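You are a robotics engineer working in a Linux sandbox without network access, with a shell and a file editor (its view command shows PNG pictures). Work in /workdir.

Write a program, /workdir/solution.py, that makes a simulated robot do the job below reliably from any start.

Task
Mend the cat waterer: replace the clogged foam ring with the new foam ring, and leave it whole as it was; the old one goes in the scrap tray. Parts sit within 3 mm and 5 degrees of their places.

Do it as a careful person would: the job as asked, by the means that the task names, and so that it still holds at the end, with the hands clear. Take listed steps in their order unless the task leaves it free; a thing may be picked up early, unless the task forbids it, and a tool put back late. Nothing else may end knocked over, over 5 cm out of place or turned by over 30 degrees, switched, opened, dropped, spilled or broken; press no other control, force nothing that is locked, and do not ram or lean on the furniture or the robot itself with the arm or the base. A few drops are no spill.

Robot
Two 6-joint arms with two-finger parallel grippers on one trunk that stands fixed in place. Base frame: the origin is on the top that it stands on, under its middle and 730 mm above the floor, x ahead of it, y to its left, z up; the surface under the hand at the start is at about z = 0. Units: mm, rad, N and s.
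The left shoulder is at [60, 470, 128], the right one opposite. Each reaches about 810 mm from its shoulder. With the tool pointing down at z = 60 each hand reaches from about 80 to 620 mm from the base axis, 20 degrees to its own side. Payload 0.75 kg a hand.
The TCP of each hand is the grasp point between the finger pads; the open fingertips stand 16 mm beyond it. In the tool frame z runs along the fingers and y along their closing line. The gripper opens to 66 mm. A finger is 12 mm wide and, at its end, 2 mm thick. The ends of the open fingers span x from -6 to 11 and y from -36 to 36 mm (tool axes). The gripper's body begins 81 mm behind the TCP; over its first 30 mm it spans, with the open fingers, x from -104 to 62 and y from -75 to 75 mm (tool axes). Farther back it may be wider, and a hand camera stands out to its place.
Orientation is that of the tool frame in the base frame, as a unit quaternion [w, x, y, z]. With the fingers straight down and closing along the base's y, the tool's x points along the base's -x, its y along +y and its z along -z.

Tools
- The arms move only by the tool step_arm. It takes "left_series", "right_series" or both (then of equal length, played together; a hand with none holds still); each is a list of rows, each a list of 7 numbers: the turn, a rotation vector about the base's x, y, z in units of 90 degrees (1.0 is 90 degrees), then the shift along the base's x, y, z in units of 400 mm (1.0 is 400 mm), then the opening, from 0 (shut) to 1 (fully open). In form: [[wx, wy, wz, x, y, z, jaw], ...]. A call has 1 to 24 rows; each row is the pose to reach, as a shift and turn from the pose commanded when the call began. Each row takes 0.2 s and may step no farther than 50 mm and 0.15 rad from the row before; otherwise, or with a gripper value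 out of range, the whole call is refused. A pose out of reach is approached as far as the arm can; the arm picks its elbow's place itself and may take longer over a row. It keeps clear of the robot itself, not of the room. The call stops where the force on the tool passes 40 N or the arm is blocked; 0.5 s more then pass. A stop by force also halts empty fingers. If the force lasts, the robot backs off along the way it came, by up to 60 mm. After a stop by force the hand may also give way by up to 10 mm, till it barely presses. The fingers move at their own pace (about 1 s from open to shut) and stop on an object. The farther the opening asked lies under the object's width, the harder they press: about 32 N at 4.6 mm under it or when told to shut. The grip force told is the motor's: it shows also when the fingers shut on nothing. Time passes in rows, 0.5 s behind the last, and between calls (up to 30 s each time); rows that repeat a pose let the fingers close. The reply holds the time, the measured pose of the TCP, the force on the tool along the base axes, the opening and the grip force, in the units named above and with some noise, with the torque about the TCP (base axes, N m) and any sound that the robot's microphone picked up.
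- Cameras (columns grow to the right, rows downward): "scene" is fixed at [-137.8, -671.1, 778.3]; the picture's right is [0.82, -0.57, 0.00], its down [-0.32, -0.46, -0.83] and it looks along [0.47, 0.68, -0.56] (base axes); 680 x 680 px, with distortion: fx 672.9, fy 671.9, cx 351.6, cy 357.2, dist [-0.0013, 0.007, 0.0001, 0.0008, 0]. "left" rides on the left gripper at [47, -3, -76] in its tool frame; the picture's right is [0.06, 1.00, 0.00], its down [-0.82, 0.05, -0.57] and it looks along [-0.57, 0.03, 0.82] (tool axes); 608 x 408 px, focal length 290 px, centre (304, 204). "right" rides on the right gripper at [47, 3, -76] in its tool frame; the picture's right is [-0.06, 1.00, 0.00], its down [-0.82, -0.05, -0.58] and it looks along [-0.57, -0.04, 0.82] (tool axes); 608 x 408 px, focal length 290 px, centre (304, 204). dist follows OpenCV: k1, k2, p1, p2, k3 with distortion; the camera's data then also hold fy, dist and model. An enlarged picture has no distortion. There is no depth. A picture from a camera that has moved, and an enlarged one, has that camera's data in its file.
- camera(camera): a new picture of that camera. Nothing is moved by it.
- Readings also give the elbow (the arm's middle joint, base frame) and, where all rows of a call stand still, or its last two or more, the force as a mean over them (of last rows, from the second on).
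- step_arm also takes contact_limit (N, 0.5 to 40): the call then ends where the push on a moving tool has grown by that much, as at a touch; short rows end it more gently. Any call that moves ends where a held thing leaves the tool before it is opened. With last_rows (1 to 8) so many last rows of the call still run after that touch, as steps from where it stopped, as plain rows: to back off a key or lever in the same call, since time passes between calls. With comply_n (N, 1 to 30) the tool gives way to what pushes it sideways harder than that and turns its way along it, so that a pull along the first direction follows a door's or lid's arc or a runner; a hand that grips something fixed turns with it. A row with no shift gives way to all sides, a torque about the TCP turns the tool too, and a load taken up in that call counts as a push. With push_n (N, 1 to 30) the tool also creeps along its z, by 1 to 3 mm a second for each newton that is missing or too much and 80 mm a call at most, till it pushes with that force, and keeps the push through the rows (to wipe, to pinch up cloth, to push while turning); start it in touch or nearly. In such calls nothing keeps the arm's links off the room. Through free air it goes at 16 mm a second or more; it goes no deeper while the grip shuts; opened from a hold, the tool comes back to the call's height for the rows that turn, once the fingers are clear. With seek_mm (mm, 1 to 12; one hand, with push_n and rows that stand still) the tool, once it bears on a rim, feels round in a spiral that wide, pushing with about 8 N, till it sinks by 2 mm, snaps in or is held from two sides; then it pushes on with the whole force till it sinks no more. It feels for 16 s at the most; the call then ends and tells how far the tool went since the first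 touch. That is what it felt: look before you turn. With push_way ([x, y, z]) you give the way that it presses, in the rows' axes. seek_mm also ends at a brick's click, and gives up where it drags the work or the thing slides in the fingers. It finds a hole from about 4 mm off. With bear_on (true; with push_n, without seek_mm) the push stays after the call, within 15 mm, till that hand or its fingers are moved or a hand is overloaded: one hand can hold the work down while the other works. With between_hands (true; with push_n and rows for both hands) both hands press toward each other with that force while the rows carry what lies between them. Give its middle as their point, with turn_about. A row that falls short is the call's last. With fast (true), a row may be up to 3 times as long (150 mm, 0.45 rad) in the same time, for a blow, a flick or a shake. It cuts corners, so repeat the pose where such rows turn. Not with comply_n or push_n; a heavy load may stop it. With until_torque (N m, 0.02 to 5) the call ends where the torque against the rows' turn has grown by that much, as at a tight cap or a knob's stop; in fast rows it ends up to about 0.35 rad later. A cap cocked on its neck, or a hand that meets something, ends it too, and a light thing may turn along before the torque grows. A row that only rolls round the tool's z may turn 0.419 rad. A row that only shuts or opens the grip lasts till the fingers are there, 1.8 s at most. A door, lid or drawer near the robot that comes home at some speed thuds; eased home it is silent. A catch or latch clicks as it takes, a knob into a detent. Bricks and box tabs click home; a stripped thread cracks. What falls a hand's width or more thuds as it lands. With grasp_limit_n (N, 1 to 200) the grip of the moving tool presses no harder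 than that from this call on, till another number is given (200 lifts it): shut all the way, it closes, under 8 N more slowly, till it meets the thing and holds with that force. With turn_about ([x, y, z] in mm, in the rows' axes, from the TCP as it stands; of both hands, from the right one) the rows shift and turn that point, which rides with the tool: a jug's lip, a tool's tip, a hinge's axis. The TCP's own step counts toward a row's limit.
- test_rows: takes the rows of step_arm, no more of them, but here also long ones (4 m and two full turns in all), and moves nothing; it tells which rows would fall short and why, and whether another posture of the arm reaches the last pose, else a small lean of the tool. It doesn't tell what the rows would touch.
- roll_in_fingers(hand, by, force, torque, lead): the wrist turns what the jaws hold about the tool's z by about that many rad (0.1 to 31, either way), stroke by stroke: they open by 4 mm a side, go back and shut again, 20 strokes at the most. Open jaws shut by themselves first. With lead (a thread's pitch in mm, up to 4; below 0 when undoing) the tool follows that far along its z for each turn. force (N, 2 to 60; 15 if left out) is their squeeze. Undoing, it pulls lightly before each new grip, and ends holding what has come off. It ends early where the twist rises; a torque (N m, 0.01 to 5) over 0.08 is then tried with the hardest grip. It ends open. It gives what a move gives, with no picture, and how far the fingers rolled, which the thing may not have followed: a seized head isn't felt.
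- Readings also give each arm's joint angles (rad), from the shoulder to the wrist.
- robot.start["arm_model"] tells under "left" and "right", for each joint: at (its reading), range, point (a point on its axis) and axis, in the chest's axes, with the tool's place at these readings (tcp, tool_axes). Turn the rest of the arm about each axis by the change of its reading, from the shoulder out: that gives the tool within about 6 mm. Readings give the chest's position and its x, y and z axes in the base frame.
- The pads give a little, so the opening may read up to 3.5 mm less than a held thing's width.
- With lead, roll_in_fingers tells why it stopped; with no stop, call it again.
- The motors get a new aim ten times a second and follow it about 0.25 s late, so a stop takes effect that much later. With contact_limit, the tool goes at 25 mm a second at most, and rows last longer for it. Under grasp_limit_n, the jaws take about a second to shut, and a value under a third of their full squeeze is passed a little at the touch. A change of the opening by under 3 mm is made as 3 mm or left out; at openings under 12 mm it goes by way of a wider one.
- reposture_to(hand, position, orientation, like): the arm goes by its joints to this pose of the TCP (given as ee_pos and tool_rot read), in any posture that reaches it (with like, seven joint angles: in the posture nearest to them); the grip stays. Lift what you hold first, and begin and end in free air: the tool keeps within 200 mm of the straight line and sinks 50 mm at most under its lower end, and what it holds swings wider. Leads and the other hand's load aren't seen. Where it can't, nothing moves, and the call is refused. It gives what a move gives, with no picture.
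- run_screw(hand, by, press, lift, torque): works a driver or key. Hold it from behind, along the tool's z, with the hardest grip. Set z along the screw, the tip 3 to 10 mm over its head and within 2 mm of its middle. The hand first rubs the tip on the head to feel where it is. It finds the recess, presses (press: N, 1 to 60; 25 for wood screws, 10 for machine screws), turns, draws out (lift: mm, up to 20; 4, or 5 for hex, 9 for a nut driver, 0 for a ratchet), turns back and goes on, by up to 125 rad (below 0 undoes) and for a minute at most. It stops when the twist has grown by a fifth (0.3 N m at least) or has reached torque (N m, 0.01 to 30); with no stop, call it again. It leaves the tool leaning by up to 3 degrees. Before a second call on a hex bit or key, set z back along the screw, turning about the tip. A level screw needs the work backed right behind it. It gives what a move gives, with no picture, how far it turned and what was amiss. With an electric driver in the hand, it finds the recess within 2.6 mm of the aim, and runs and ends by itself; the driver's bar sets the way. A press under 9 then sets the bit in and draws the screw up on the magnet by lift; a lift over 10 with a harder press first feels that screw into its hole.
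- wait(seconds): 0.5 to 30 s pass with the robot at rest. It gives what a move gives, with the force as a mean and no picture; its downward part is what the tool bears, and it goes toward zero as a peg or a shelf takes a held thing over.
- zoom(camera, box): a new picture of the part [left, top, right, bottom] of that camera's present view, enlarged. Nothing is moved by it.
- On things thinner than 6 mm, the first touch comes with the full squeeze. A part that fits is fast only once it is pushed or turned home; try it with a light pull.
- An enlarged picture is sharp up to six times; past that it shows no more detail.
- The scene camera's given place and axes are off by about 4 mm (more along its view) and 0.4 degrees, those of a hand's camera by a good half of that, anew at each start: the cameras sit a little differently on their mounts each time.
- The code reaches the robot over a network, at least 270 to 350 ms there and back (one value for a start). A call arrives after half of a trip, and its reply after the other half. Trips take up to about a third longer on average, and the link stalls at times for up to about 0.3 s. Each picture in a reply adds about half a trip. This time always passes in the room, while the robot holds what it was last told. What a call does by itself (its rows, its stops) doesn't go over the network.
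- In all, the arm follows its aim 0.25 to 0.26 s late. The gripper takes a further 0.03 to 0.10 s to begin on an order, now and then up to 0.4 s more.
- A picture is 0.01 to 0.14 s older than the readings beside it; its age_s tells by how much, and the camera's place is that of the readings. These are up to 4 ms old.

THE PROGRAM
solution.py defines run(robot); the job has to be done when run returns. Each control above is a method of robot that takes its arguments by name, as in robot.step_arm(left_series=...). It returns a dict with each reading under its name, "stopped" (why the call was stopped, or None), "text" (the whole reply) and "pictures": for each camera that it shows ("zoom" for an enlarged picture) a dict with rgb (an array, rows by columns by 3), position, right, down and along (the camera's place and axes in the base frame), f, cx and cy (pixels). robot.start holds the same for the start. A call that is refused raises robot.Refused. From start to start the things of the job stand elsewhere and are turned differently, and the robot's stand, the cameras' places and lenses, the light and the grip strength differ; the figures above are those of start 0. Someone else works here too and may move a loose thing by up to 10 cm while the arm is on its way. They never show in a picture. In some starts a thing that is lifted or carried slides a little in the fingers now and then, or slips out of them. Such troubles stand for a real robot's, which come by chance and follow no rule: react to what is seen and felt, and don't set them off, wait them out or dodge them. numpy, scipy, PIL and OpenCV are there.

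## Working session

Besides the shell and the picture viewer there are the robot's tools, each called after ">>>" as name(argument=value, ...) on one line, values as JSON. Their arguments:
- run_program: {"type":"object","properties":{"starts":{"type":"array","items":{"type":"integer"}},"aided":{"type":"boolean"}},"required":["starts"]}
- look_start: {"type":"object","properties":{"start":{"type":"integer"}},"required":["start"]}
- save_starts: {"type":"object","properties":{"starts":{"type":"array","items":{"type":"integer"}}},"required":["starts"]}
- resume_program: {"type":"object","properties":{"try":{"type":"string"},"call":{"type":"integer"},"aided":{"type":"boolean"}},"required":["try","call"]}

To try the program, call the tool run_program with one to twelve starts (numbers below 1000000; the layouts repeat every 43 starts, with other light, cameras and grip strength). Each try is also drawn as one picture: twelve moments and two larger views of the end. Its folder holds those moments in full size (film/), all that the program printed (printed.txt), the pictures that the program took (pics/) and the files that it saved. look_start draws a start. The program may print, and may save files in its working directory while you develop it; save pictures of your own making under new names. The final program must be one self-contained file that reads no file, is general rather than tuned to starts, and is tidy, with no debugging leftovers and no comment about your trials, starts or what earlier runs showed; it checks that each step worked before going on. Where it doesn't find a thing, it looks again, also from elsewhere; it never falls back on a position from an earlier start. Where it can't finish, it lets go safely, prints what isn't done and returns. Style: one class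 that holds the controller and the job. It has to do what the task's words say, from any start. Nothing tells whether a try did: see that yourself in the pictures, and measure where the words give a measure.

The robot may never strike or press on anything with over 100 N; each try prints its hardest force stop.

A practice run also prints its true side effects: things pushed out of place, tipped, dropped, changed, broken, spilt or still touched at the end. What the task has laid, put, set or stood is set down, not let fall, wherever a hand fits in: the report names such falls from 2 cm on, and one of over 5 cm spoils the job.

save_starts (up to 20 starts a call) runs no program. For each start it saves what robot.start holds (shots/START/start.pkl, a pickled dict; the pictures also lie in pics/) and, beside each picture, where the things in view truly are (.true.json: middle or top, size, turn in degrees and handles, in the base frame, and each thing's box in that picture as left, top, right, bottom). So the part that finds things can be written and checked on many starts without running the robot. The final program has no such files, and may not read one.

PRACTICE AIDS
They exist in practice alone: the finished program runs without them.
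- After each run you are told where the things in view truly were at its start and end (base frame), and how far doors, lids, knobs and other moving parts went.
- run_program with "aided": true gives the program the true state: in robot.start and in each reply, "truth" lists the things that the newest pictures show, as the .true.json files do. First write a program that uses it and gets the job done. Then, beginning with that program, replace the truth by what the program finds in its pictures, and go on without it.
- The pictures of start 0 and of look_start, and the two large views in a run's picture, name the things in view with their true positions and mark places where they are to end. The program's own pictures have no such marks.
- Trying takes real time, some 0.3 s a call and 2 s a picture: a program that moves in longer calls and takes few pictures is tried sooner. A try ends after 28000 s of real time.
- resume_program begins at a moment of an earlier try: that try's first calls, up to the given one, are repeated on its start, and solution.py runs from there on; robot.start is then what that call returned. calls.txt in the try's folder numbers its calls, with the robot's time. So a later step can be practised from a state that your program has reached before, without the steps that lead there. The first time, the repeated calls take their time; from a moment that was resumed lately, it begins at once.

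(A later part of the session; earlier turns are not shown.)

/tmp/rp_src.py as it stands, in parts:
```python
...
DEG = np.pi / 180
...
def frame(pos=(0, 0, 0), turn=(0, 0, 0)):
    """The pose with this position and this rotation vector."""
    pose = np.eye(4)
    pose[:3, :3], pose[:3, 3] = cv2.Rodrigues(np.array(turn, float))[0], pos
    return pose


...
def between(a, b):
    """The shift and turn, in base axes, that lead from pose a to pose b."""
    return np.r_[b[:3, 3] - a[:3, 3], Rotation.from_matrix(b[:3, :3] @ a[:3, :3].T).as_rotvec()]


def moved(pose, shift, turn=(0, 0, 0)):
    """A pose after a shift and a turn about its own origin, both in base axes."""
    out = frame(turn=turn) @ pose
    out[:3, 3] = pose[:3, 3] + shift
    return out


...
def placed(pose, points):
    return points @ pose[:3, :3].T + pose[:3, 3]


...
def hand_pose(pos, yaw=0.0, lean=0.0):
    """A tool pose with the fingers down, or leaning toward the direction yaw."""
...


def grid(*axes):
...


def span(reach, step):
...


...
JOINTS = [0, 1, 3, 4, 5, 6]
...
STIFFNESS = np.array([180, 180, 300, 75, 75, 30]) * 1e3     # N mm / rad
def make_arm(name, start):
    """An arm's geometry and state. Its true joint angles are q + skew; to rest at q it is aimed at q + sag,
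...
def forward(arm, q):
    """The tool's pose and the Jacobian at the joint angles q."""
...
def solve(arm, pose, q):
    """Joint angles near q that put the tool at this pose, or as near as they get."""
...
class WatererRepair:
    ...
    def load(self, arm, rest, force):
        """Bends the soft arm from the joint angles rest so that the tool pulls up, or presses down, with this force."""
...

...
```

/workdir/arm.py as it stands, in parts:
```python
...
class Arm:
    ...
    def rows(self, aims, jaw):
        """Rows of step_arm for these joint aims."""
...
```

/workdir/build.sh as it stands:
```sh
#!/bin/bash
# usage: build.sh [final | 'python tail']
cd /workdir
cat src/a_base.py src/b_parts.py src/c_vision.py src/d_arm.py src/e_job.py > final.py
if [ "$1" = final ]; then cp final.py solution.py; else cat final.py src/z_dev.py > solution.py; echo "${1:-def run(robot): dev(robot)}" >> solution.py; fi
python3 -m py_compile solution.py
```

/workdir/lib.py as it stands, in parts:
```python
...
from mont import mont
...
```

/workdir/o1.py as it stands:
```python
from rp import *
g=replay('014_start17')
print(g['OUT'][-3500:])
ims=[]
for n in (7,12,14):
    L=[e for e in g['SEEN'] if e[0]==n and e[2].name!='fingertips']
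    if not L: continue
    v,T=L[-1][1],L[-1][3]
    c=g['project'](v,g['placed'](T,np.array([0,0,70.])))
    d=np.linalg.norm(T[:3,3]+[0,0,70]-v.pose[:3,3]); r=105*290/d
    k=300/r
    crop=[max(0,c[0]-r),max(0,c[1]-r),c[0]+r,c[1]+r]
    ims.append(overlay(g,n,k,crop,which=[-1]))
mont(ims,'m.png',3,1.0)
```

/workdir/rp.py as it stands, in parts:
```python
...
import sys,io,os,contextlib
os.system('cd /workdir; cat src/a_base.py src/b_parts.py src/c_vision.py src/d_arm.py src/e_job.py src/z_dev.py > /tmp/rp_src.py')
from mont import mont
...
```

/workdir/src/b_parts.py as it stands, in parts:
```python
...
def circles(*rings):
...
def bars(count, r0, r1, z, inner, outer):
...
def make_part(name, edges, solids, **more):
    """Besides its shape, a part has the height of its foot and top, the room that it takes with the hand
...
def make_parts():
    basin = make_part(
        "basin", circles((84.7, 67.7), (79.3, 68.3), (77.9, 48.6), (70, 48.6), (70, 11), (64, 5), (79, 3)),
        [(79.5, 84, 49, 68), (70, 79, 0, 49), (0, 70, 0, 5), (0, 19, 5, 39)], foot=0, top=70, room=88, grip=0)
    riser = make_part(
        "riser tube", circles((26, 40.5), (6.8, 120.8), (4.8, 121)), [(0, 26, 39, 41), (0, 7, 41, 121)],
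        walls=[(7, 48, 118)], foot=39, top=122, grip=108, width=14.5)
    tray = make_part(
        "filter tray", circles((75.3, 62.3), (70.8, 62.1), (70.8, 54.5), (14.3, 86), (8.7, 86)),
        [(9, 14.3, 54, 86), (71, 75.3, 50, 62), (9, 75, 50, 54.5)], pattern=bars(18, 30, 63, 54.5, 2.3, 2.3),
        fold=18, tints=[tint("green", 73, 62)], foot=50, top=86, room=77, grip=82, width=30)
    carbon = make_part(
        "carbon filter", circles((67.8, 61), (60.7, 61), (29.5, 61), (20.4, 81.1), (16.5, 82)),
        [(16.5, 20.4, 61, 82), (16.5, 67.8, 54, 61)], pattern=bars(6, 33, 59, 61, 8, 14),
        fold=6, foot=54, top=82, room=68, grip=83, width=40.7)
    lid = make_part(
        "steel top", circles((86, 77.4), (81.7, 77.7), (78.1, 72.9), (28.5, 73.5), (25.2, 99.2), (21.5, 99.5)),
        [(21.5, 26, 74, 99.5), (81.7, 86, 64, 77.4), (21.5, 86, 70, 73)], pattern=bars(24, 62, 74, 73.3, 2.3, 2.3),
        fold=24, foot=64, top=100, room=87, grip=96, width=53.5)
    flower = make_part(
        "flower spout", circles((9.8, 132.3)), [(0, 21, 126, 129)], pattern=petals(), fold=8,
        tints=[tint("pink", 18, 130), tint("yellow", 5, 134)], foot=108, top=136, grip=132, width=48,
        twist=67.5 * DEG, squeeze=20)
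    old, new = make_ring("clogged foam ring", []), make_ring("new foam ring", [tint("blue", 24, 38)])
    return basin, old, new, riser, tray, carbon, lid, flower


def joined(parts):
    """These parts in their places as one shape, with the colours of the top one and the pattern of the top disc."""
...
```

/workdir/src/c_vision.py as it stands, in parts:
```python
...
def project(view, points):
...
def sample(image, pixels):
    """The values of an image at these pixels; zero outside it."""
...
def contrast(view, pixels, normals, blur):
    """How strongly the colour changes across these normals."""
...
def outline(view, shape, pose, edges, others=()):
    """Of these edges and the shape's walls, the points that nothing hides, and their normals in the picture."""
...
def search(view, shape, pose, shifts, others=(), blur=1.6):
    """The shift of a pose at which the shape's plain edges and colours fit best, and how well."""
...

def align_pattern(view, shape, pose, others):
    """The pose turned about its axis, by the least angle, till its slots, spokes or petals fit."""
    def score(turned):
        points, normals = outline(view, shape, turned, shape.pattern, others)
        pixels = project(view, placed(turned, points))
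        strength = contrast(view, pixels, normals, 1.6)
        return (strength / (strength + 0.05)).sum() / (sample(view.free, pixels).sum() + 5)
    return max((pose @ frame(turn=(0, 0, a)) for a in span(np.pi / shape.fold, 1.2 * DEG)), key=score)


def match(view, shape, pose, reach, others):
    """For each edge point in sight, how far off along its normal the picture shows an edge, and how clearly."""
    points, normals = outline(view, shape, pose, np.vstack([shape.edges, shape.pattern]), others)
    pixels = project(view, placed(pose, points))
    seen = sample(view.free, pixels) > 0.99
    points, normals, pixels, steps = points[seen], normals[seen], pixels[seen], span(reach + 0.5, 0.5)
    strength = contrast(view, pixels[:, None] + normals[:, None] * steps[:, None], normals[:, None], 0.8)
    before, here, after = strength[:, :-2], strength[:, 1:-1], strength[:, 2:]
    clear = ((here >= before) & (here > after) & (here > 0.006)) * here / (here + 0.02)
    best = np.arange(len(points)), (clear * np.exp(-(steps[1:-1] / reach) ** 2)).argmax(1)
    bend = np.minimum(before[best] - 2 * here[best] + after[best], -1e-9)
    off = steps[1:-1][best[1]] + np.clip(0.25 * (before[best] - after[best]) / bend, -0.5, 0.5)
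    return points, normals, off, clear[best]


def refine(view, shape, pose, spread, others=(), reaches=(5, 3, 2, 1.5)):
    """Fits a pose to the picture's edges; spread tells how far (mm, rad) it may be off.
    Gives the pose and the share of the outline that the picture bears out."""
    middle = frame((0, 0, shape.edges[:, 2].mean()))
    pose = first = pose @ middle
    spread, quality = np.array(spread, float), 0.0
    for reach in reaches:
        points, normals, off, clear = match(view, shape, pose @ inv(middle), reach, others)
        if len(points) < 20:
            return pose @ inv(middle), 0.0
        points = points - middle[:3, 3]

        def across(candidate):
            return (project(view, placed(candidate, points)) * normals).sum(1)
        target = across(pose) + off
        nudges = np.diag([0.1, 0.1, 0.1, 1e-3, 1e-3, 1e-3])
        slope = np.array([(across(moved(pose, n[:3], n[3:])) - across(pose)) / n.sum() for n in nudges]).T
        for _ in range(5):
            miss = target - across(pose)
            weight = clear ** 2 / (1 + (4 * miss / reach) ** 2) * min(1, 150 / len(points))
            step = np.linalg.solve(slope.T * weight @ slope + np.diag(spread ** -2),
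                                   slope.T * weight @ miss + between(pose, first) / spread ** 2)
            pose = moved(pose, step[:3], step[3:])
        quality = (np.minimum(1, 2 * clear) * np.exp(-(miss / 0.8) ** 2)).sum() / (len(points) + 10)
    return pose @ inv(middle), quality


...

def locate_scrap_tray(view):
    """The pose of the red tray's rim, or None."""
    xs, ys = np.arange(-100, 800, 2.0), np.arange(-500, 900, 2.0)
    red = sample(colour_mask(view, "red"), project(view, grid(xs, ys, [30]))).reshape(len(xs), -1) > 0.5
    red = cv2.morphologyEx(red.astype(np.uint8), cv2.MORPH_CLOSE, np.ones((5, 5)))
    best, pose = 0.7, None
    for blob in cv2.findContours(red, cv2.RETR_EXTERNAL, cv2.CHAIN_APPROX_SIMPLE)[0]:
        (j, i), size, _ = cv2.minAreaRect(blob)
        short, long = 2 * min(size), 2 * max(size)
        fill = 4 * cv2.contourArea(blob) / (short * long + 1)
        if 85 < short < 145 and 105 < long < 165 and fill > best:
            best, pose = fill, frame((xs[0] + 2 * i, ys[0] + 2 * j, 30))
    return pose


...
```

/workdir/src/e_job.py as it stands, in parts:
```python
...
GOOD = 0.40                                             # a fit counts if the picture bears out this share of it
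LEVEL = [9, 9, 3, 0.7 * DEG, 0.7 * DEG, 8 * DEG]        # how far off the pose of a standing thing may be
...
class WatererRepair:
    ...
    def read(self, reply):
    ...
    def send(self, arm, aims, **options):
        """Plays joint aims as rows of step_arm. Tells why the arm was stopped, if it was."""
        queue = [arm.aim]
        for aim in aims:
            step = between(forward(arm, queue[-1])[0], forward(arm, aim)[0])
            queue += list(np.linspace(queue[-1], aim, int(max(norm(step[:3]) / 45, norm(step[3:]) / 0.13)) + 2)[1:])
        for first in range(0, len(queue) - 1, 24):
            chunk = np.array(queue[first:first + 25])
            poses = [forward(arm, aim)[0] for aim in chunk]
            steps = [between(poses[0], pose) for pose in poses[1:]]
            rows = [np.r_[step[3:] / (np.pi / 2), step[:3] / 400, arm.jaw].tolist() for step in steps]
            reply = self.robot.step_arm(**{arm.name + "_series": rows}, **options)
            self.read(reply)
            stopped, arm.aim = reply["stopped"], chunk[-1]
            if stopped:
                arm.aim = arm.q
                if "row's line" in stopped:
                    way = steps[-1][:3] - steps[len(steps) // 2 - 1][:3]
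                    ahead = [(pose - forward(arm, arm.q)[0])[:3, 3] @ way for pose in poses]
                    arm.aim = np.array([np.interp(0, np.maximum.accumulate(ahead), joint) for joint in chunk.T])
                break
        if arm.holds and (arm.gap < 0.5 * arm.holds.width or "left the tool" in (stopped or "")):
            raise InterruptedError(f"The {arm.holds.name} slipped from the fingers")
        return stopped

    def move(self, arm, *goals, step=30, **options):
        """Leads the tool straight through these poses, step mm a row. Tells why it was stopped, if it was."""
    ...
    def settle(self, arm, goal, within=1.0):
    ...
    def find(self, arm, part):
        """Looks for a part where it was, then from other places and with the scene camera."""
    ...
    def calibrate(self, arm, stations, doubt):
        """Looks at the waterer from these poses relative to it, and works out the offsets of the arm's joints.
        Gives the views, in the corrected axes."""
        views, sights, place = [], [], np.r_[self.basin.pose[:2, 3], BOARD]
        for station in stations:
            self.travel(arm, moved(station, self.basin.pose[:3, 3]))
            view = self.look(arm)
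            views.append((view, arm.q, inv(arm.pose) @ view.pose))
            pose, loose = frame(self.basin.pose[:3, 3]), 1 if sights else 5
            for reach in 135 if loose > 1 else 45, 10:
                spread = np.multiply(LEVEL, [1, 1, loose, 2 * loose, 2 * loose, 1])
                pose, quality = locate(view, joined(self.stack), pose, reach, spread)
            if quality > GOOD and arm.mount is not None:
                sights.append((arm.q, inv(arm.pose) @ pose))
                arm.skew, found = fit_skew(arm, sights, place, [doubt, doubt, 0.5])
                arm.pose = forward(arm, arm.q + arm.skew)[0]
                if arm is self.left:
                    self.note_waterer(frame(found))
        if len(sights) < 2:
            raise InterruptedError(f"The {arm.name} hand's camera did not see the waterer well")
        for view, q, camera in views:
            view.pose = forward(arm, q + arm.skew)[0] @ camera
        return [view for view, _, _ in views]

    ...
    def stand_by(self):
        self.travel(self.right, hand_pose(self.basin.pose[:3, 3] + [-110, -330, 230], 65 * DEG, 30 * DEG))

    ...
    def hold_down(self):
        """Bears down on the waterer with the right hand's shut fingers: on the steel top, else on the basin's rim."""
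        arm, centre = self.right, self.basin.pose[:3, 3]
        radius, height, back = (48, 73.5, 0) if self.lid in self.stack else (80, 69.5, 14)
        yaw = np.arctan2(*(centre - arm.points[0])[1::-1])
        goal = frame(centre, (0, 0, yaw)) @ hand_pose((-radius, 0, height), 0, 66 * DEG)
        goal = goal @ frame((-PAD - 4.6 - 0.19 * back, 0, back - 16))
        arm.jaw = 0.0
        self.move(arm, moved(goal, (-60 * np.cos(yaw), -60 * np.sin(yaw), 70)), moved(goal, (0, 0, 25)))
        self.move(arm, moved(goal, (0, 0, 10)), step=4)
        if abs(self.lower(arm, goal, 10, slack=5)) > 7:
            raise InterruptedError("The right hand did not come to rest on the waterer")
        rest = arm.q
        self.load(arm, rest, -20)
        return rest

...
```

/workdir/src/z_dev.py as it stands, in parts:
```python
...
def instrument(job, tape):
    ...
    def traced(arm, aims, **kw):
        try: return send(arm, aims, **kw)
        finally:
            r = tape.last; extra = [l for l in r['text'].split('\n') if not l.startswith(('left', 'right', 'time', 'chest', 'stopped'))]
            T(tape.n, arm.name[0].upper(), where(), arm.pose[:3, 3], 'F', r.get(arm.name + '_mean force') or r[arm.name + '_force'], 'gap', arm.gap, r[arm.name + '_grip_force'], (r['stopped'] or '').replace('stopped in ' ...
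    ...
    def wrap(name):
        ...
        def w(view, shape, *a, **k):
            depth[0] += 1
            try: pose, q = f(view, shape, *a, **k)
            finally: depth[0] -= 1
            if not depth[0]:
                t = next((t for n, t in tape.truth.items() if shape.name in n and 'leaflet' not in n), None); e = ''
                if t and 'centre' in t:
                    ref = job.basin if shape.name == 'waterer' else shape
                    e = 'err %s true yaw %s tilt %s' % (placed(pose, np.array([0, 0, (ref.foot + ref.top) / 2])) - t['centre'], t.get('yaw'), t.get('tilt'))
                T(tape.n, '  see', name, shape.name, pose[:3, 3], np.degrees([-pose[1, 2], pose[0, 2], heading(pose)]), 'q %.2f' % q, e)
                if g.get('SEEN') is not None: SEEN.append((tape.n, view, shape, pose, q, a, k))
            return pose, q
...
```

View /workdir/m.png

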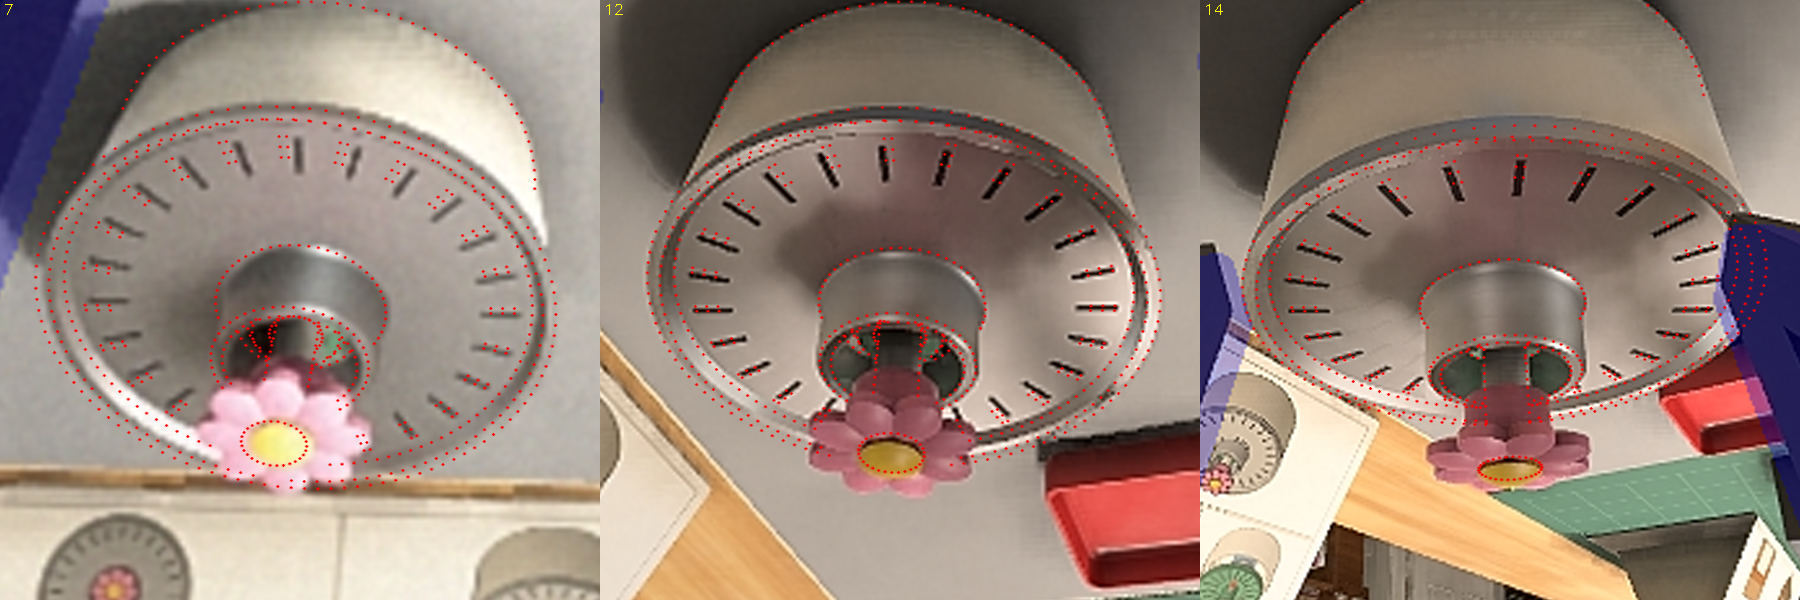

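```bash
cd /workdir && python3 -c "
import json
t=json.load(open('shots/17/pics/000_scene.true.json')); t=t if isinstance(t,list) else t['things']
for x in t: print({k:v for k,v in x.items() if k!='box'})
" | cut -c1-260; ls runs/014_start17 runs/014_start17/pics | head -50; ls runs/*/ | head -5
```

```text
{'name': 'new foam ring', 'centre': [277.0, -39.0, 25.0], 'size': [56.0, 56.0, 32.0], 'yaw': 26.0, 'tilt': 0, 'foot_top_z': [9.0, 41.0]}
{'name': 'filter tray', 'centre': [360.0, 150.0, 77.0], 'size': [153.0, 153.0, 36.0], 'yaw': -90.0, 'tilt': 0, 'foot_top_z': [59.0, 95.0]}
{'name': 'carbon filter', 'centre': [360.0, 150.0, 77.0], 'size': [136.0, 136.0, 28.0], 'yaw': -90.0, 'tilt': 0, 'foot_top_z': [63.0, 91.0]}
{'name': 'steel top', 'centre': [360.0, 150.0, 91.0], 'size': [172.0, 172.0, 36.0], 'yaw': -90.0, 'tilt': 0, 'foot_top_z': [73.0, 109.0]}
{'name': 'riser tube', 'centre': [360.0, 150.0, 90.0], 'size': [52.0, 49.0, 83.0], 'yaw': -90.0, 'tilt': 0, 'foot_top_z': [48.0, 131.0]}
{'name': 'flower spout', 'centre': [360.0, 150.0, 131.0], 'size': [53.0, 53.0, 28.0], 'yaw': -90.0, 'tilt': 0, 'foot_top_z': [117.0, 145.0]}
{'name': 'scrap', 'top': [310.0, 420.0, 13.0], 'size': [114.0, 94.0], 'yaw': -90.0}
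{'name': 'red shorts', 'centre': [304.0, -429.0, 34.0], 'corners': [[266.0, -578.0, 2.0], [385.0, -553.0, 3.0], [359.0, -324.0, 1.0], [211.0, -355.0, 34.0]], 'top_z': 115.0, 'own_corners': [[258.0, -419.0, 1.0], [267.0, -548.0, 1.0], [371.0, -547.0, 5.0], [397
{'name': 'scrap tray', 'centre': [310.0, 420.0, 22.0], 'size': [120.0, 100.0, 25.0], 'yaw': -90.0, 'tilt': 0, 'foot_top_z': [9.0, 34.0]}
{'name': 'waterer basin', 'centre': [360.0, 150.0, 44.0], 'size': [170.0, 170.0, 70.0], 'yaw': -90.0, 'tilt': 0, 'foot_top_z': [9.0, 79.0]}
{'name': 'grey project board', 'centre': [360.0, 150.0, 5.0], 'size': [800.0, 370.0, 9.0], 'yaw': -90.0, 'tilt': 0, 'foot_top_z': [0.0, 9.0]}
{'name': 'address label', 'centre': [240.0, 660.0, 77.0], 'size': [76.0, 114.0, 0.0], 'yaw': -90.0, 'tilt': 0, 'foot_top_z': [77.0, 78.0]}
runs/014_start17:
calls.txt
film
film.png
log.pkl
pics
printed.txt
solution.py
trace.txt

runs/014_start17/pics:
000_left.json
000_left.png
000_right.json
000_right.png
000_scene.json
000_scene.png
001_scene.json
001_scene.png
003_left.json
003_left.png
006_left.json
006_left.png
008_left.json
008_left.png
011_left.json
011_left.png
015_right.json
015_right.png
017_right.json
017_right.png
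runs/004_start17/:
calls.txt
film
film.png
pics
```

```bash
cd /workdir && python3 - <<'E'
import re
s=open('src/c_vision.py').read()
old=s[s.index("def refine("):s.index("def locate_scrap_tray")]
new='''def refine(view, shape, pose, spread, others=(), reaches=(5, 3, 2, 1.5), prior=None):
    """Fits a pose to the picture's edges; spread tells how far (mm, rad) it may be off its prior.
    Gives the pose and the share of the outline that the picture bears out."""
    middle = frame((0, 0, shape.edges[:, 2].mean()))
    pose, prior = pose @ middle, (pose if prior is None else prior) @ middle
    spread, quality = np.array(spread, float), 0.0
    for reach in reaches:
        points, normals, off, clear = match(view, shape, pose @ inv(middle), reach, others)
        if len(points) < 20:
            return pose @ inv(middle), 0.0
        points = points - middle[:3, 3]

        def across(candidate):
            return (project(view, placed(candidate, points)) * normals).sum(1)
        target = across(pose) + off
        nudges = np.diag([0.1, 0.1, 0.1, 1e-3, 1e-3, 1e-3])
        slope = np.array([(across(moved(pose, n[:3], n[3:])) - across(pose)) / n.sum() for n in nudges]).T
        for _ in range(5):
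            miss = target - across(pose)
            weight = clear ** 2 / (1 + (4 * miss / reach) ** 2) * min(1, 150 / len(points))
            step = np.linalg.solve(slope.T * weight @ slope + np.diag(spread ** -2),
                                   slope.T * weight @ miss + between(pose, prior) / spread ** 2)
            pose = moved(pose, step[:3], step[3:])
        quality = (np.minimum(1, 2 * clear) * np.exp(-(miss / 0.8) ** 2)).sum() / (len(points) + 10)
    return pose @ inv(middle), quality


def locate(view, shape, guess, reach, spread, others=()):
    """The pose of a shape within reach of a guess, and the share of its outline that the picture bears out."""
    middle = frame((0, 0, shape.edges[:, 2].mean()))
    step = 2.2 * norm((guess @ middle - view.pose)[:3, 3]) / view.f
    count = int(np.ceil(reach / 45))
    tiles = (np.arange(count) * 2 + 1 - count) * reach / count
    shifts = grid(span(reach / count, step), span(reach / count, step), span(spread[2], 2 * step))
    finds = [search(view, shape, moved(guess, tile), shifts, others) for tile in grid(tiles, tiles, [0])]

    def fit(pose, reaches):
        pose = align_pattern(view, shape, pose, others) if shape.fold else pose
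        prior = moved(guess, between(guess, pose)[:3] * [1, 1, 0], between(guess, pose)[3:] * [0, 0, 1])
        return refine(view, shape, pose, spread, others, reaches, prior)
    fits = [fit(pose, (5, 3, 2, 1.5)) for score, pose in sorted(finds, key=lambda find: -find[0])[:3] if score > 0]
    best, quality = max(fits + [(guess, 0.0)], key=lambda found: found[1])
    for _ in range(4):      # circles one within another mislead the fit, so it is also begun nearer, farther and tipped
        if not 0.2 < quality < 0.85:
            break
        ray, before = (best @ middle - view.pose)[:3, 3], quality
        nudges = [np.r_[ray * 0.02, 0, 0, 0], np.r_[0, 0, 0, np.cross(ray, [0, 0, 1]) / norm(ray[:2]) * spread[4]]]
        for nudge in [sign * nudge for nudge in nudges for sign in (-1, 1)] + [np.zeros(6)]:
            start = moved(best @ middle, nudge[:3], nudge[3:]) @ inv(middle)
            best, quality = max((best, quality), fit(start, (2.5, 2, 1.5)), key=lambda found: found[1])
        if quality < before + 0.01:
            break
    return best, quality


'''
s=s.replace(old,new); open('src/c_vision.py','w').write(s)
s=open('src/b_parts.py').read()
old=s[s.index("    lid = make_part("):s.index("    flower = make_part(")]
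new='''    lid = make_part(
        "steel top", circles((86, 77.4), (86, 70.2), (81.7, 77.7), (78.1, 72.9), (28.5, 73.5), (25.2, 99.2), (21.5, 99.5)),
        [(21.5, 26, 74, 99.5), (81.7, 86, 70, 77.4), (21.5, 86, 70, 73)], pattern=bars(24, 62, 74, 73.3, 2.3, 2.3),
        walls=[(26.6, 78, 97)], fold=24, foot=64, top=100, room=87, grip=96, width=53.5)
'''
s=s.replace(old,new)
s=s.replace('''circles((9.8, 132.3)), [(0, 21, 126, 129)]''','''circles((9.8, 132.3)), [(0, 21, 126, 129), (0, 13, 108, 126)]''')
open('src/b_parts.py','w').write(s)
s=open('src/e_job.py').read()
old=s[s.index("            pose, loose = frame(self.basin.pose[:3, 3]), 1 if sights else 5"):s.index("            if quality > GOOD and arm.mount is not None:")]
new='''            spread = np.multiply(LEVEL, [1, 1, 4, 4, 4, 1])
            pose, quality = locate(view, joined(self.stack), frame(self.basin.pose[:3, 3]), 45 if sights else 135, spread)
'''
s=s.replace(old,new); open('src/e_job.py','w').write(s)
E
time python3 o1.py
```

```text
1   see locate waterer [356.8 145.4  12. ] [ 0.4 -0.   2.4] q 0.59 err [-3.2 -4.8  3. ] true yaw -90.0 tilt 0
1   see locate new foam ring [274.5 -41.7   2. ] [ 0. -0.  0.] q 0.80 err [-2.5 -2.7 -1. ] true yaw 26.0 tilt 0
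2 L survey/calibrate/travel/move [275.5 163.7 259.4] F [-1.6, 2.3, -1.6] gap 66.0 0.1 
3   see locate fingertips [277.7 160.5 253.3] [  -0.6   -0.3 -118.1] q 0.75 
3   see locate waterer [344.4 145.6  11. ] [-2.1  2.4  1.7] q 0.70 err [-14.1  -3.1   2. ] true yaw -90.0 tilt 0
4 L survey/calibrate/travel/move [205.7 398.2 356.4] F [0.0, -1.3, -1.1] gap 66.0 0.0 
5   see locate waterer [357.2 148.8   9. ] [-0.  0.  0.] q 0.00 err [-2.8 -1.2  0. ] true yaw -90.0 tilt 0
6 L survey/calibrate/travel/move [ 67.2 212.5 345. ] F [-0.3, 1.8, -1.7] gap 66.0 0.1 
7   see locate waterer [356.6 150.4  10.2] [ 0.2 -0.   2.6] q 0.56 err [-3.4  0.3  1.2] true yaw -90.0 tilt 0
8 L survey/calibrate/travel/move [327.7 152.9 187.8] F [-2.4, 2.3, -1.3] gap 66.0 0.0 
9   see locate waterer [356.9 149.    7.8] [-0.1  0.3 -0.2] q 0.78 err [-2.9 -0.9 -1.2] true yaw -90.0 tilt 0
10 L survey/travel/move [276.8 300.6 314.7] F [1.3, 0.0, -1.9] gap 66.0 0.0 
11 R survey/calibrate/travel/move [283.4 -39.4 233.9] F [-2.5, -4.5, -2.4] gap 66.0 0.1 
12   see locate fingertips [284.  -39.8 233.6] [-8.5  2.7 74.3] q 0.74 
12   see locate waterer [354.9 147.6  13.3] [ 2.2  3.4 -3.7] q 0.64 err [-3.  -3.7  4.2] true yaw -90.0 tilt 0
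13 R survey/calibrate/travel/move [294.4  19.  176.9] F [1.0, 1.0, 1.3] gap 66.0 0.1 
14   see locate waterer [352.1 152.8   7.1] [ 0.4  0.7 -0.4] q 0.61 err [-7.5  2.5 -1.9] true yaw -90.0 tilt 0
15 R survey/stand_by/travel/move [ 243.7 -182.7  249.5] F [1.7, 3.2, 0.8] gap 66.0 0.1 
16 L take_off/take/find/travel/move [276.6 301.2 315. ] F [-0.2, -0.2, -1.4] gap 66.0 0.1 

real	0m4.652s
user	0m4.711s
sys	0m0.147s
```

View /workdir/m.png

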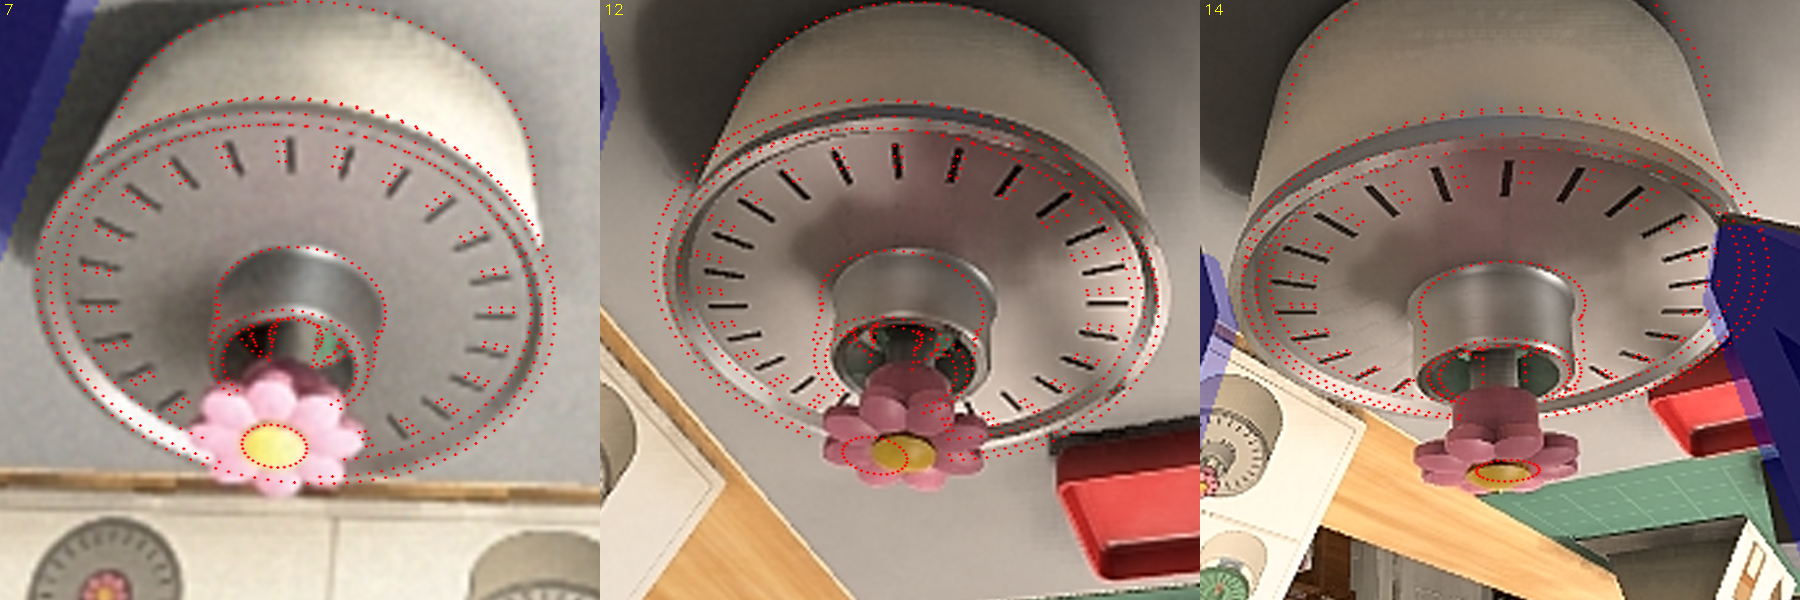

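```bash
cd /workdir && sed -i 's/SEEN.append((tape.n, view, shape/SEEN.append((tape.n, SimpleNamespace(**vars(view)), shape/' src/z_dev.py && python3 o1.py >/dev/null
```

```text
(no output)
```

View /workdir/m.png

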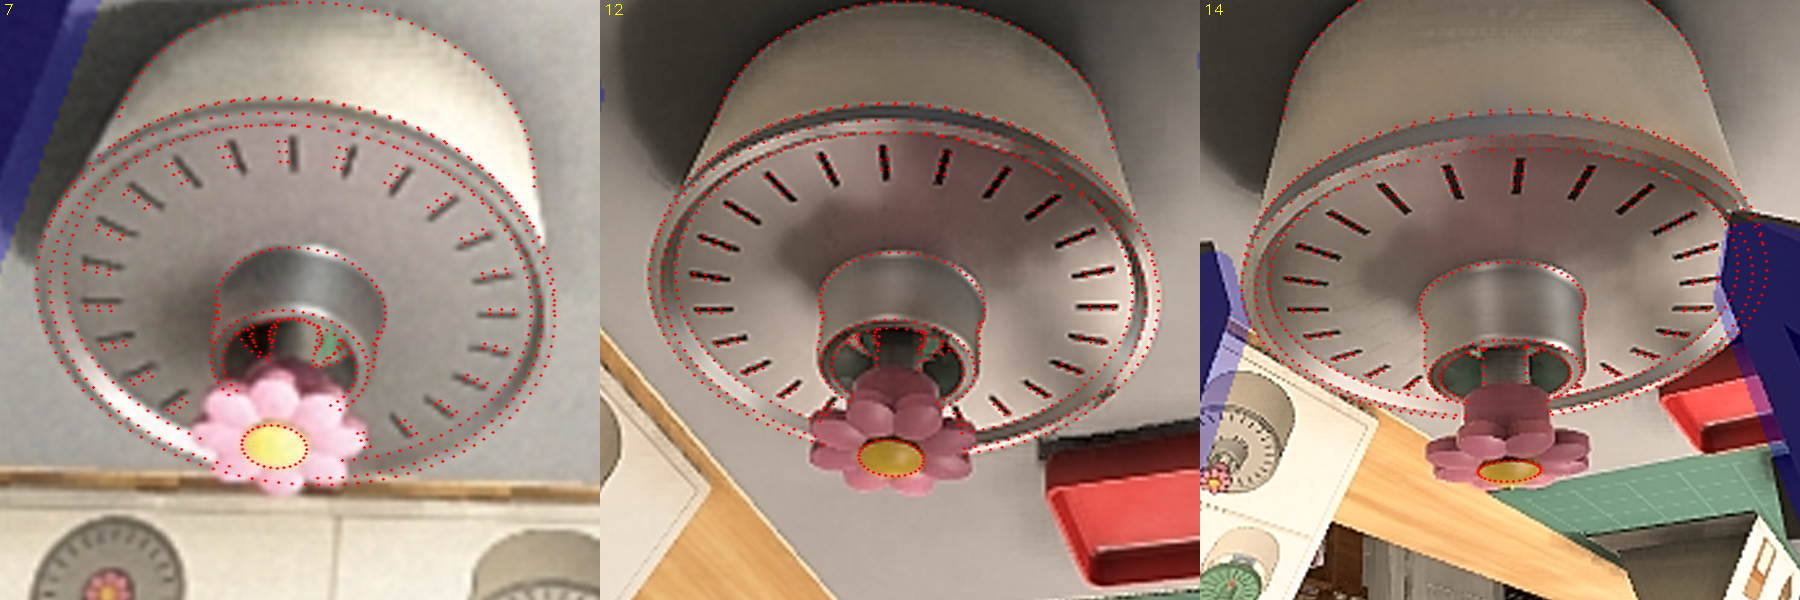

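```bash
cd /workdir && python3 - <<'E'
s=open('src/c_vision.py').read()
old=s[s.index("def align_pattern("):s.index("def match(")]
new='''def align_pattern(view, shape, pose, others):
    """The pose turned about its axis, by the least angle, till its slots, spokes or petals fit."""
    def score(turned):
        points, normals = outline(view, shape, turned, shape.pattern, others)
        pixels = project(view, placed(turned, points))[:, None] + normals[:, None] * span(1.5, 0.75)[:, None]
        strength = contrast(view, pixels, normals[:, None], 0.8)
        return (strength / (strength + 0.05)).sum() / (sample(view.free, pixels).sum() + 25)
    return max((pose @ frame(turn=(0, 0, a)) for a in span(np.pi / shape.fold, DEG)), key=score)


'''
s=s.replace(old,new); open('src/c_vision.py','w').write(s)
E
sed -i 's/(86, 70.2)/(85.6, 71)/' src/b_parts.py
python3 o1.py | grep -v travel; ./build.sh
```

```text
1   see locate waterer [356.8 145.4  12. ] [ 0.3 -0.   0.5] q 0.57 err [-3.2 -4.8  3. ] true yaw -90.0 tilt 0
1   see locate new foam ring [274.5 -41.7   2. ] [ 0. -0.  0.] q 0.80 err [-2.5 -2.7 -1. ] true yaw 26.0 tilt 0
3   see locate fingertips [277.7 160.5 253.3] [  -0.6   -0.3 -118.1] q 0.75 
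3   see locate waterer [344.3 145.6  11.1] [-2.1  2.5  1.7] q 0.71 err [-14.2  -3.1   2.1] true yaw -90.0 tilt 0
5   see locate waterer [357.3 148.7   9. ] [-0.  0.  0.] q 0.00 err [-2.7 -1.3  0. ] true yaw -90.0 tilt 0
7   see locate waterer [356.7 150.2  10.6] [0.2 0.1 0.4] q 0.54 err [-3.3  0.1  1.6] true yaw -90.0 tilt 0
9   see locate waterer [356.9 149.1   7.6] [-0.1  0.3 -0.3] q 0.78 err [-3.  -0.9 -1.4] true yaw -90.0 tilt 0
12   see locate fingertips [284.  -39.8 233.6] [-8.5  2.7 74.3] q 0.74 
12   see locate waterer [354.8 147.5  13.5] [ 2.3  3.4 -3.7] q 0.64 err [-3.1 -3.9  4.4] true yaw -90.0 tilt 0
14   see locate waterer [352.  153.2   6.9] [ 0.4  0.6 -0.4] q 0.60 err [-7.6  3.  -2.1] true yaw -90.0 tilt 0
```

>>> run_program(starts=[17], aided=true)

```text
start 17: the program ran to its end; ended at 46 s after 21 calls; force stops 0; side effects: fo foam is still touched; picture: runs/015_start17/film.png
truly, at the start (base frame, mm): new foam ring middle [277.0, -39.0, 25.0], turned 26.0 degrees; filter tray middle [360.0, 150.0, 77.0], turned -90.0 degrees; carbon filter middle [360.0, 150.0, 77.0], turned -90.0 degrees; steel top middle [360.0, 150.0, 91.0], turned -90.0 degrees; riser tube middle [360.0, 150.0, 90.0], turned -90.0 degrees; flower spout middle [360.0, 150.0, 131.0], turned -90.0 degrees; scrap top [310.0, 420.0, 13.0], turned -90.0 degrees; red shorts middle [304.0, -429.0, 34.0], its own corners (two of the hem, then the upper outer ends) [[258.0, -419.0, 1.0], [267.0, -548.0, 1.0], [371.0, -547.0, 5.0], [397.0, -399.0, 2.0]], the middle of its top edge [324.0, -505.0, 1.0], 18% lying open; scrap tray middle [310.0, 420.0, 22.0], turned -90.0 degrees; waterer basin middle [360.0, 150.0, 44.0], turned -90.0 degrees; grey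 project board middle [360.0, 150.0, 5.0], turned -90.0 degrees; address label middle [240.0, 660.0, 77.0], turned -90.0 degrees
truly, at the end (base frame, mm): new foam ring middle [277.0, -39.0, 23.0], turned 26.0 degrees; filter tray middle [360.0, 150.0, 77.0], turned -90.0 degrees; carbon filter middle [360.0, 150.0, 77.0], turned -90.0 degrees; steel top middle [360.0, 150.0, 91.0], turned -90.0 degrees; riser tube middle [360.0, 150.0, 90.0], turned -90.0 degrees; flower spout middle [360.0, 150.0, 131.0], turned -90.0 degrees; scrap top [310.0, 420.0, 13.0], turned -90.0 degrees; waterer basin middle [360.0, 150.0, 44.0], turned -90.0 degrees; grey project board middle [360.0, 150.0, 5.0], turned -90.0 degrees; scrap tray middle [310.0, 420.0, 22.0], turned -90.0 degrees; cat waterer leaflet middle [657.0, 150.0, 133.0], turned -90.0 degrees
line 763, in take
    rest = self.hold_down() if part in self.fast else None
           ~~~~~~~~~~~~~~^^
  File "solution.py", line 731, in hold_down
    raise InterruptedError("The right hand did not come to rest on the waterer")
InterruptedError: The right hand did not come to rest on the waterer

calls 21 time 45.6
```

```bash
cd /workdir && tail -n +16 runs/015_start17/trace.txt | cut -c1-220; cat runs/015_start17/calls.txt | tail -8 | cut -c1-200; ls runs/015_start17/film
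```

```text
13 R survey/calibrate/travel/move [294.8  20.3 177.3] F [0.7, 0.5, 1.4] gap 66.0 0.1 
14   see locate waterer [351.9 153.1   6.8] [ 0.4  0.6 -0.4] q 0.58 err [-7.7  2.8 -2.2] true yaw -90.0 tilt 0
15 R survey/stand_by/travel/move [ 246.1 -180.3  246.3] F [1.6, 3.0, 0.7] gap 66.0 0.1 
16 L take_off/take/find/travel/move [315.9 149.3 224.5] F [-2.2, 2.5, -1.8] gap 66.0 0.0 
17   see locate waterer [356.2 150.3   9.5] [-0.   0.1 -0.7] q 0.80 err [-3.8  0.3  0.5] true yaw -90.0 tilt 0
17   see refine waterer [356.2 150.3   9.5] [-0.   0.1 -0.7] q 0.00 err [-3.8  0.3  0.5] true yaw -90.0 tilt 0
17   see locate flower spout [356.6 150.5   9.2] [ 0.1 -0.  -0.8] q 0.73 err [-3.5  0.3  0.2] true yaw -90.0 tilt 0
18 R take_off/take/hold_down/move [293.5   3.3 173.3] F [-1.9, -3.3, 0.6] gap 0.0 23.2 
20 R take_off/take/hold_down/move [306.8  24.5 132.6] F [-1.6, -2.3, 0.8] gap 0.0 23.6 
21 R take_off/take/hold_down/lower/move [285.9  54.8  53.9] F [-0.1, -0.5, 0.5] gap 0.0 23.2 row 24 (right hand): touch; the commanded pose now lies on t
Traceback (most recent call last):
  File "solution.py", line 949, in dev
    try: (body or WatererRepair.mend)(job)
         ~~~~~~~~~~~~~~~~~~~~~~~~~~~~^^^^^
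  File "solution.py", line 878, in mend
    self.take_off(part)
    ~~~~~~~~~~~~~^^^^^^
  File "solution.py", line 853, in take_off
    self.take(self.left, part)
    ~~~~~~~~~^^^^^^^^^^^^^^^^^
  File "solution.py", line 763, in take
    rest = self.hold_down() if part in self.fast else None
           ~~~~~~~~~~~~~~^^
  File "solution.py", line 731, in hold_down
    raise InterruptedError("The right hand did not come to rest on the waterer")
InterruptedError: The right hand did not come to rest on the waterer

left skew [ 31.3   3.9   9.3 -59.8 -11.  -16.2] mount [ 3.6  1.8 -5.9] play [ 4.  19.   9.5  5.5  5.5  5. ]
right skew [ 27.   18.6 -24.  -63.9  10.6 -55.5] mount [ 1.4  1.1 -0.1] play [ 4.  19.   9.5  5.5  5.5  5. ]
14 25.6 s camera
15 28.9 s step_arm
16 31.0 s step_arm
17 31.4 s camera
18 34.8 s step_arm
19 36.9 s step_arm
20 39.5 s step_arm
21 45.6 s step_arm
00_0s.png
01_0s.png
02_0s.png
03_8s.png
04_15s.png
05_22s.png
06_22s.png
07_29s.png
08_35s.png
09_46s.png
10_46s.png
11_46s.png
```

```bash
cd /workdir && python3 - <<'E'
import pickle,numpy as np
np.set_printoptions(precision=2,suppress=True,linewidth=200)
L=pickle.load(open('runs/015_start17/log.pkl','rb'))
print(L[0][2]['arm_model']['right']['range'])
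for n in (15,18,19,20,21):
    name,kw,r=L[n]; rows=np.array(kw['right_series'])
    print(n,len(rows),rows[-1]*[90,90,90,400,400,400,1],r['right_ee_pos'],r['right_joint angles'],r['stopped'])
print(L[19][2]['text'])
E
```

```text
[[-3.05433, 3.05433], [-1.81514, 1.22173], [0.0, 0.0], [0.03491, 3.10669], [-3.05433, 3.05433], [-1.8326, 2.19911], [-3.05433, 3.05433]]
15 9 [   2.04   -1.06   -0.66  -59.82 -200.69   70.54    1.  ] [242.6, -182.8, 245.6] [0.922, -0.398, 0.0, 2.009, 0.169, 1.002, -0.166] None
18 12 [  30.15  -16.02   -3.99  105.06  273.83 -128.69    0.  ] [303.6, -8.2, 174.5] [1.082, 0.094, 0.0, 1.983, 0.349, 0.028, -0.243] None
19 24 [  5.28  -0.37   3.2    5.87  52.81 -74.42   0.  ] [315.2, -3.5, 159.3] [1.084, 0.148, 0.0, 1.972, 1.021, -0.044, -0.911] None
20 8 [  1.65  -0.56   0.19   4.8   15.41 -24.67   0.  ] [319.2, 11.5, 134.3] [1.091, 0.237, 0.0, 1.958, 0.293, -0.129, -0.178] None
21 24 [  4.16   2.1    6.59 -17.11  31.52 -77.4    0.  ] [301.9, 42.6, 58.1] [1.101, 0.468, 0.0, 1.95, -0.209, -0.403, 0.323] stopped in row 24 (right hand): the force on the tool changed by as much as was asked; the commanded pose now lies on the row's line, as far along as the tool got
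time: 36.9
left_ee_pos: [316.8, 149.4, 228.7]
left_tool_rot: [-0.028, -0.024, 0.999, -0.016]
left_force: [-2.2, 2.6, -0.3]
left_ft_torque: [0.06, 0.03, -0.01]
left_finger_gap: 66.0
left_grip_force: 0.0
left_joint angles: [0.864, 0.183, 0.0, 1.335, 0.065, 1.635, 0.915]
left_elbow: [133.1, 383.7, 411.9]
right_ee_pos: [315.2, -3.5, 159.3]
right_tool_rot: [0.421, -0.398, 0.77, 0.267]
right_force: [-1.9, -3.4, 0.1]
right_ft_torque: [0.03, -0.07, -0.07]
right_finger_gap: 0.0
right_grip_force: 24.0
right_joint angles: [1.084, 0.148, 0.0, 1.972, 1.021, -0.044, -0.911]
right_elbow: [107.8, -378.8, 416.1]
right hand out of reach, approached as far as the arm can: row 5 (row 5: the arm can't take that pose from this posture; short by 4.0 mm and 0.017 rad)
right joints allow a turn about the tool's z of: [4.189, -2.618]
chest position: [0.1, 0.0, 128.0]
chest axes: [[1.0, 0.0, 0.0], [0.0, 1.0, 0.0], [0.0, 0.0, 1.0]]
```

```bash
cd /workdir && python3 mont.py m.png 2 0.8 runs/015_start17/film/08_35s.png runs/015_start17/film/11_46s.png
```

```text
(no output)
```

View /workdir/m.png

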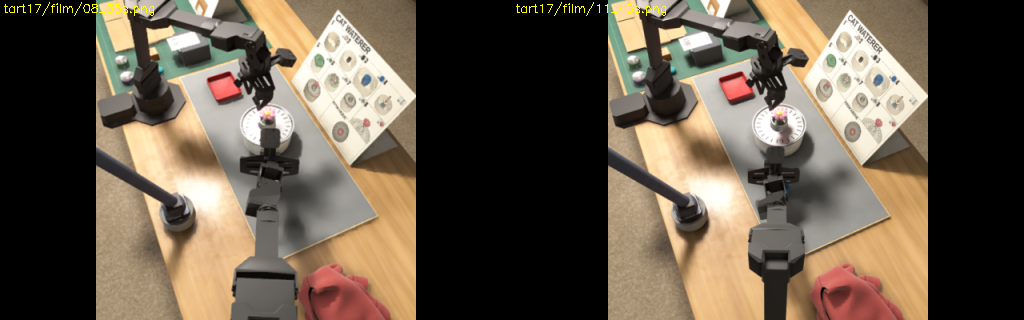

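```bash
cd /workdir && cat > k1.py <<'E'
exec(open('lib.py').read())
L=pickle.load(open('runs/015_start17/log.pkl','rb')); st=L[0][2]
arm=make_arm('right',st); q0=np.array(st['right_joint angles'])[JOINTS]
def path(q,a,b,n=20):
    w=between(a,b); out=[]
    for i in range(1,n+1): q=solve(arm,moved(a,w[:3]*i/n,w[3:]*i/n),q); out.append(q)
    return np.array(out)
for c in ((360,150,9),(360,200,9)):
  c=np.array(c,float)
  for dy in (20,30,40):
    for lean in (60,66):
        yaw=np.arctan2(*(c-arm.points[0])[1::-1])+dy*DEG
        sb=hand_pose(c+[-40,-330,230],90*DEG,30*DEG)
        Q=path(q0,forward(arm,q0)[0],sb)
        g=frame(c,(0,0,yaw))@hand_pose((-48,0,73.5),0,lean*DEG)@frame((-7.6,0,-16))
        Q2=path(Q[-1],sb,moved(g,(-60*np.cos(yaw),-60*np.sin(yaw),70))); Q3=path(Q2[-1],forward(arm,Q2[-1])[0],g)
        print(c,dy,lean,round(yaw/DEG),Q[-1],Q3[-1],np.vstack([Q,Q2,Q3])[:,4].min().round(2),'defl mm',(forward(arm,Q3[-1])[1][:3]@(forward(arm,Q3[-1])[1][2]*-20/STIFFNESS)))
E
python3 k1.py
```

```text
[360. 150.   9.] 20 60 84 [ 0.63 -0.12  1.76  0.45  1.21 -1.04] [ 0.95  0.59  1.49  1.41  0.45 -1.67] 0.45 defl mm [ -4.5   -8.26 -56.8 ]
[360. 150.   9.] 20 66 84 [ 0.63 -0.12  1.76  0.45  1.21 -1.04] [ 0.94  0.6   1.56  1.77  0.49 -2.03] 0.49 defl mm [ -2.39  -9.01 -58.03]
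[360. 150.   9.] 30 60 94 [ 0.63 -0.12  1.76  0.45  1.21 -1.04] [ 0.89  0.66  1.36  1.28  0.67 -1.65] 0.67 defl mm [ -4.63  -8.14 -57.37]
[360. 150.   9.] 30 66 94 [ 0.63 -0.12  1.76  0.45  1.21 -1.04] [ 0.87  0.67  1.42  1.52  0.69 -1.89] 0.69 defl mm [ -3.45  -8.   -57.75]
[360. 150.   9.] 40 60 104 [ 0.63 -0.12  1.76  0.45  1.21 -1.04] [ 0.84  0.77  1.16  1.17  0.89 -1.62] 0.89 defl mm [ -4.03  -8.11 -58.33]
[360. 150.   9.] 40 66 104 [ 0.63 -0.12  1.76  0.45  1.21 -1.04] [ 0.82  0.78  1.21  1.35  0.9  -1.79] 0.9 defl mm [ -3.6   -7.58 -58.41]
[360. 200.   9.] 20 60 86 [ 0.75 -0.02  1.65  0.41  1.17 -0.92] [ 1.    0.73  1.22  1.17  0.47 -1.4 ] 0.47 defl mm [ -5.9   -8.04 -64.68]
[360. 200.   9.] 20 66 86 [ 0.75 -0.02  1.65  0.41  1.17 -0.92] [ 0.99  0.73  1.3   1.55  0.46 -1.77] 0.46 defl mm [ -3.23  -8.15 -64.5 ]
[360. 200.   9.] 30 60 96 [ 0.75 -0.02  1.65  0.41  1.17 -0.92] [ 0.94  0.82  1.06  1.12  0.7  -1.43] 0.7 defl mm [ -5.04  -8.16 -65.39]
[360. 200.   9.] 30 66 96 [ 0.75 -0.02  1.65  0.41  1.17 -0.92] [ 0.92  0.82  1.13  1.37  0.69 -1.67] 0.69 defl mm [ -3.9   -7.69 -65.08]
[360. 200.   9.] 40 60 106 [ 0.75 -0.02  1.65  0.41  1.17 -0.92] [ 0.89  0.97  0.78  1.05  0.96 -1.41] 0.96 defl mm [ -3.61  -8.04 -66.56]
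[360. 200.   9.] 40 66 106 [ 0.75 -0.02  1.65  0.41  1.17 -0.92] [ 0.87  0.96  0.86  1.23  0.93 -1.58] 0.93 defl mm [ -3.45  -7.4  -66.29]
```

```bash
cd /workdir && python3 - <<'E'
s=open('src/e_job.py').read()
s=s.replace('''            stopped, arm.aim = reply["stopped"], chunk[-1]
            if stopped:''','''            stopped, arm.aim = reply["stopped"], chunk[-1]
            if "out of reach" in self.text:
                arm.aim = arm.q + arm.sag
                raise InterruptedError(f"The {arm.name} hand fell short of its aim")
            if stopped:''')
s=s.replace('''        yaw = np.arctan2(*(centre - arm.points[0])[1::-1])
''','''        yaw = np.arctan2(*(centre - arm.points[0])[1::-1]) + 25 * DEG       # a straight wrist would lock
''')
s=s.replace("hand_pose(self.basin.pose[:3, 3] + [-110, -330, 230], 65 * DEG, 30 * DEG)","hand_pose(self.basin.pose[:3, 3] + [-50, -330, 230], 85 * DEG, 30 * DEG)")
s=s.replace('''        self.move(arm, moved(goal, (-60 * np.cos(yaw), -60 * np.sin(yaw), 70)), moved(goal, (0, 0, 25)))
        self.move(arm, moved(goal, (0, 0, 10)), step=4)
''','''        self.move(arm, moved(goal, (-60 * np.cos(yaw), -60 * np.sin(yaw), 70)), moved(goal, (0, 0, 30)))
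        self.settle(arm, moved(goal, (0, 0, 14)), 2)
''')
open('src/e_job.py','w').write(s)
s=open('src/z_dev.py').read()
s=s.replace("if not l.startswith(('left', 'right', 'time', 'chest', 'stopped'))","if not l.startswith(('left_', 'right_', 'time', 'chest', 'stopped')) and 'joints allow' not in l")
open('src/z_dev.py','w').write(s)
E
./build.sh
```

```text
(no output)
```

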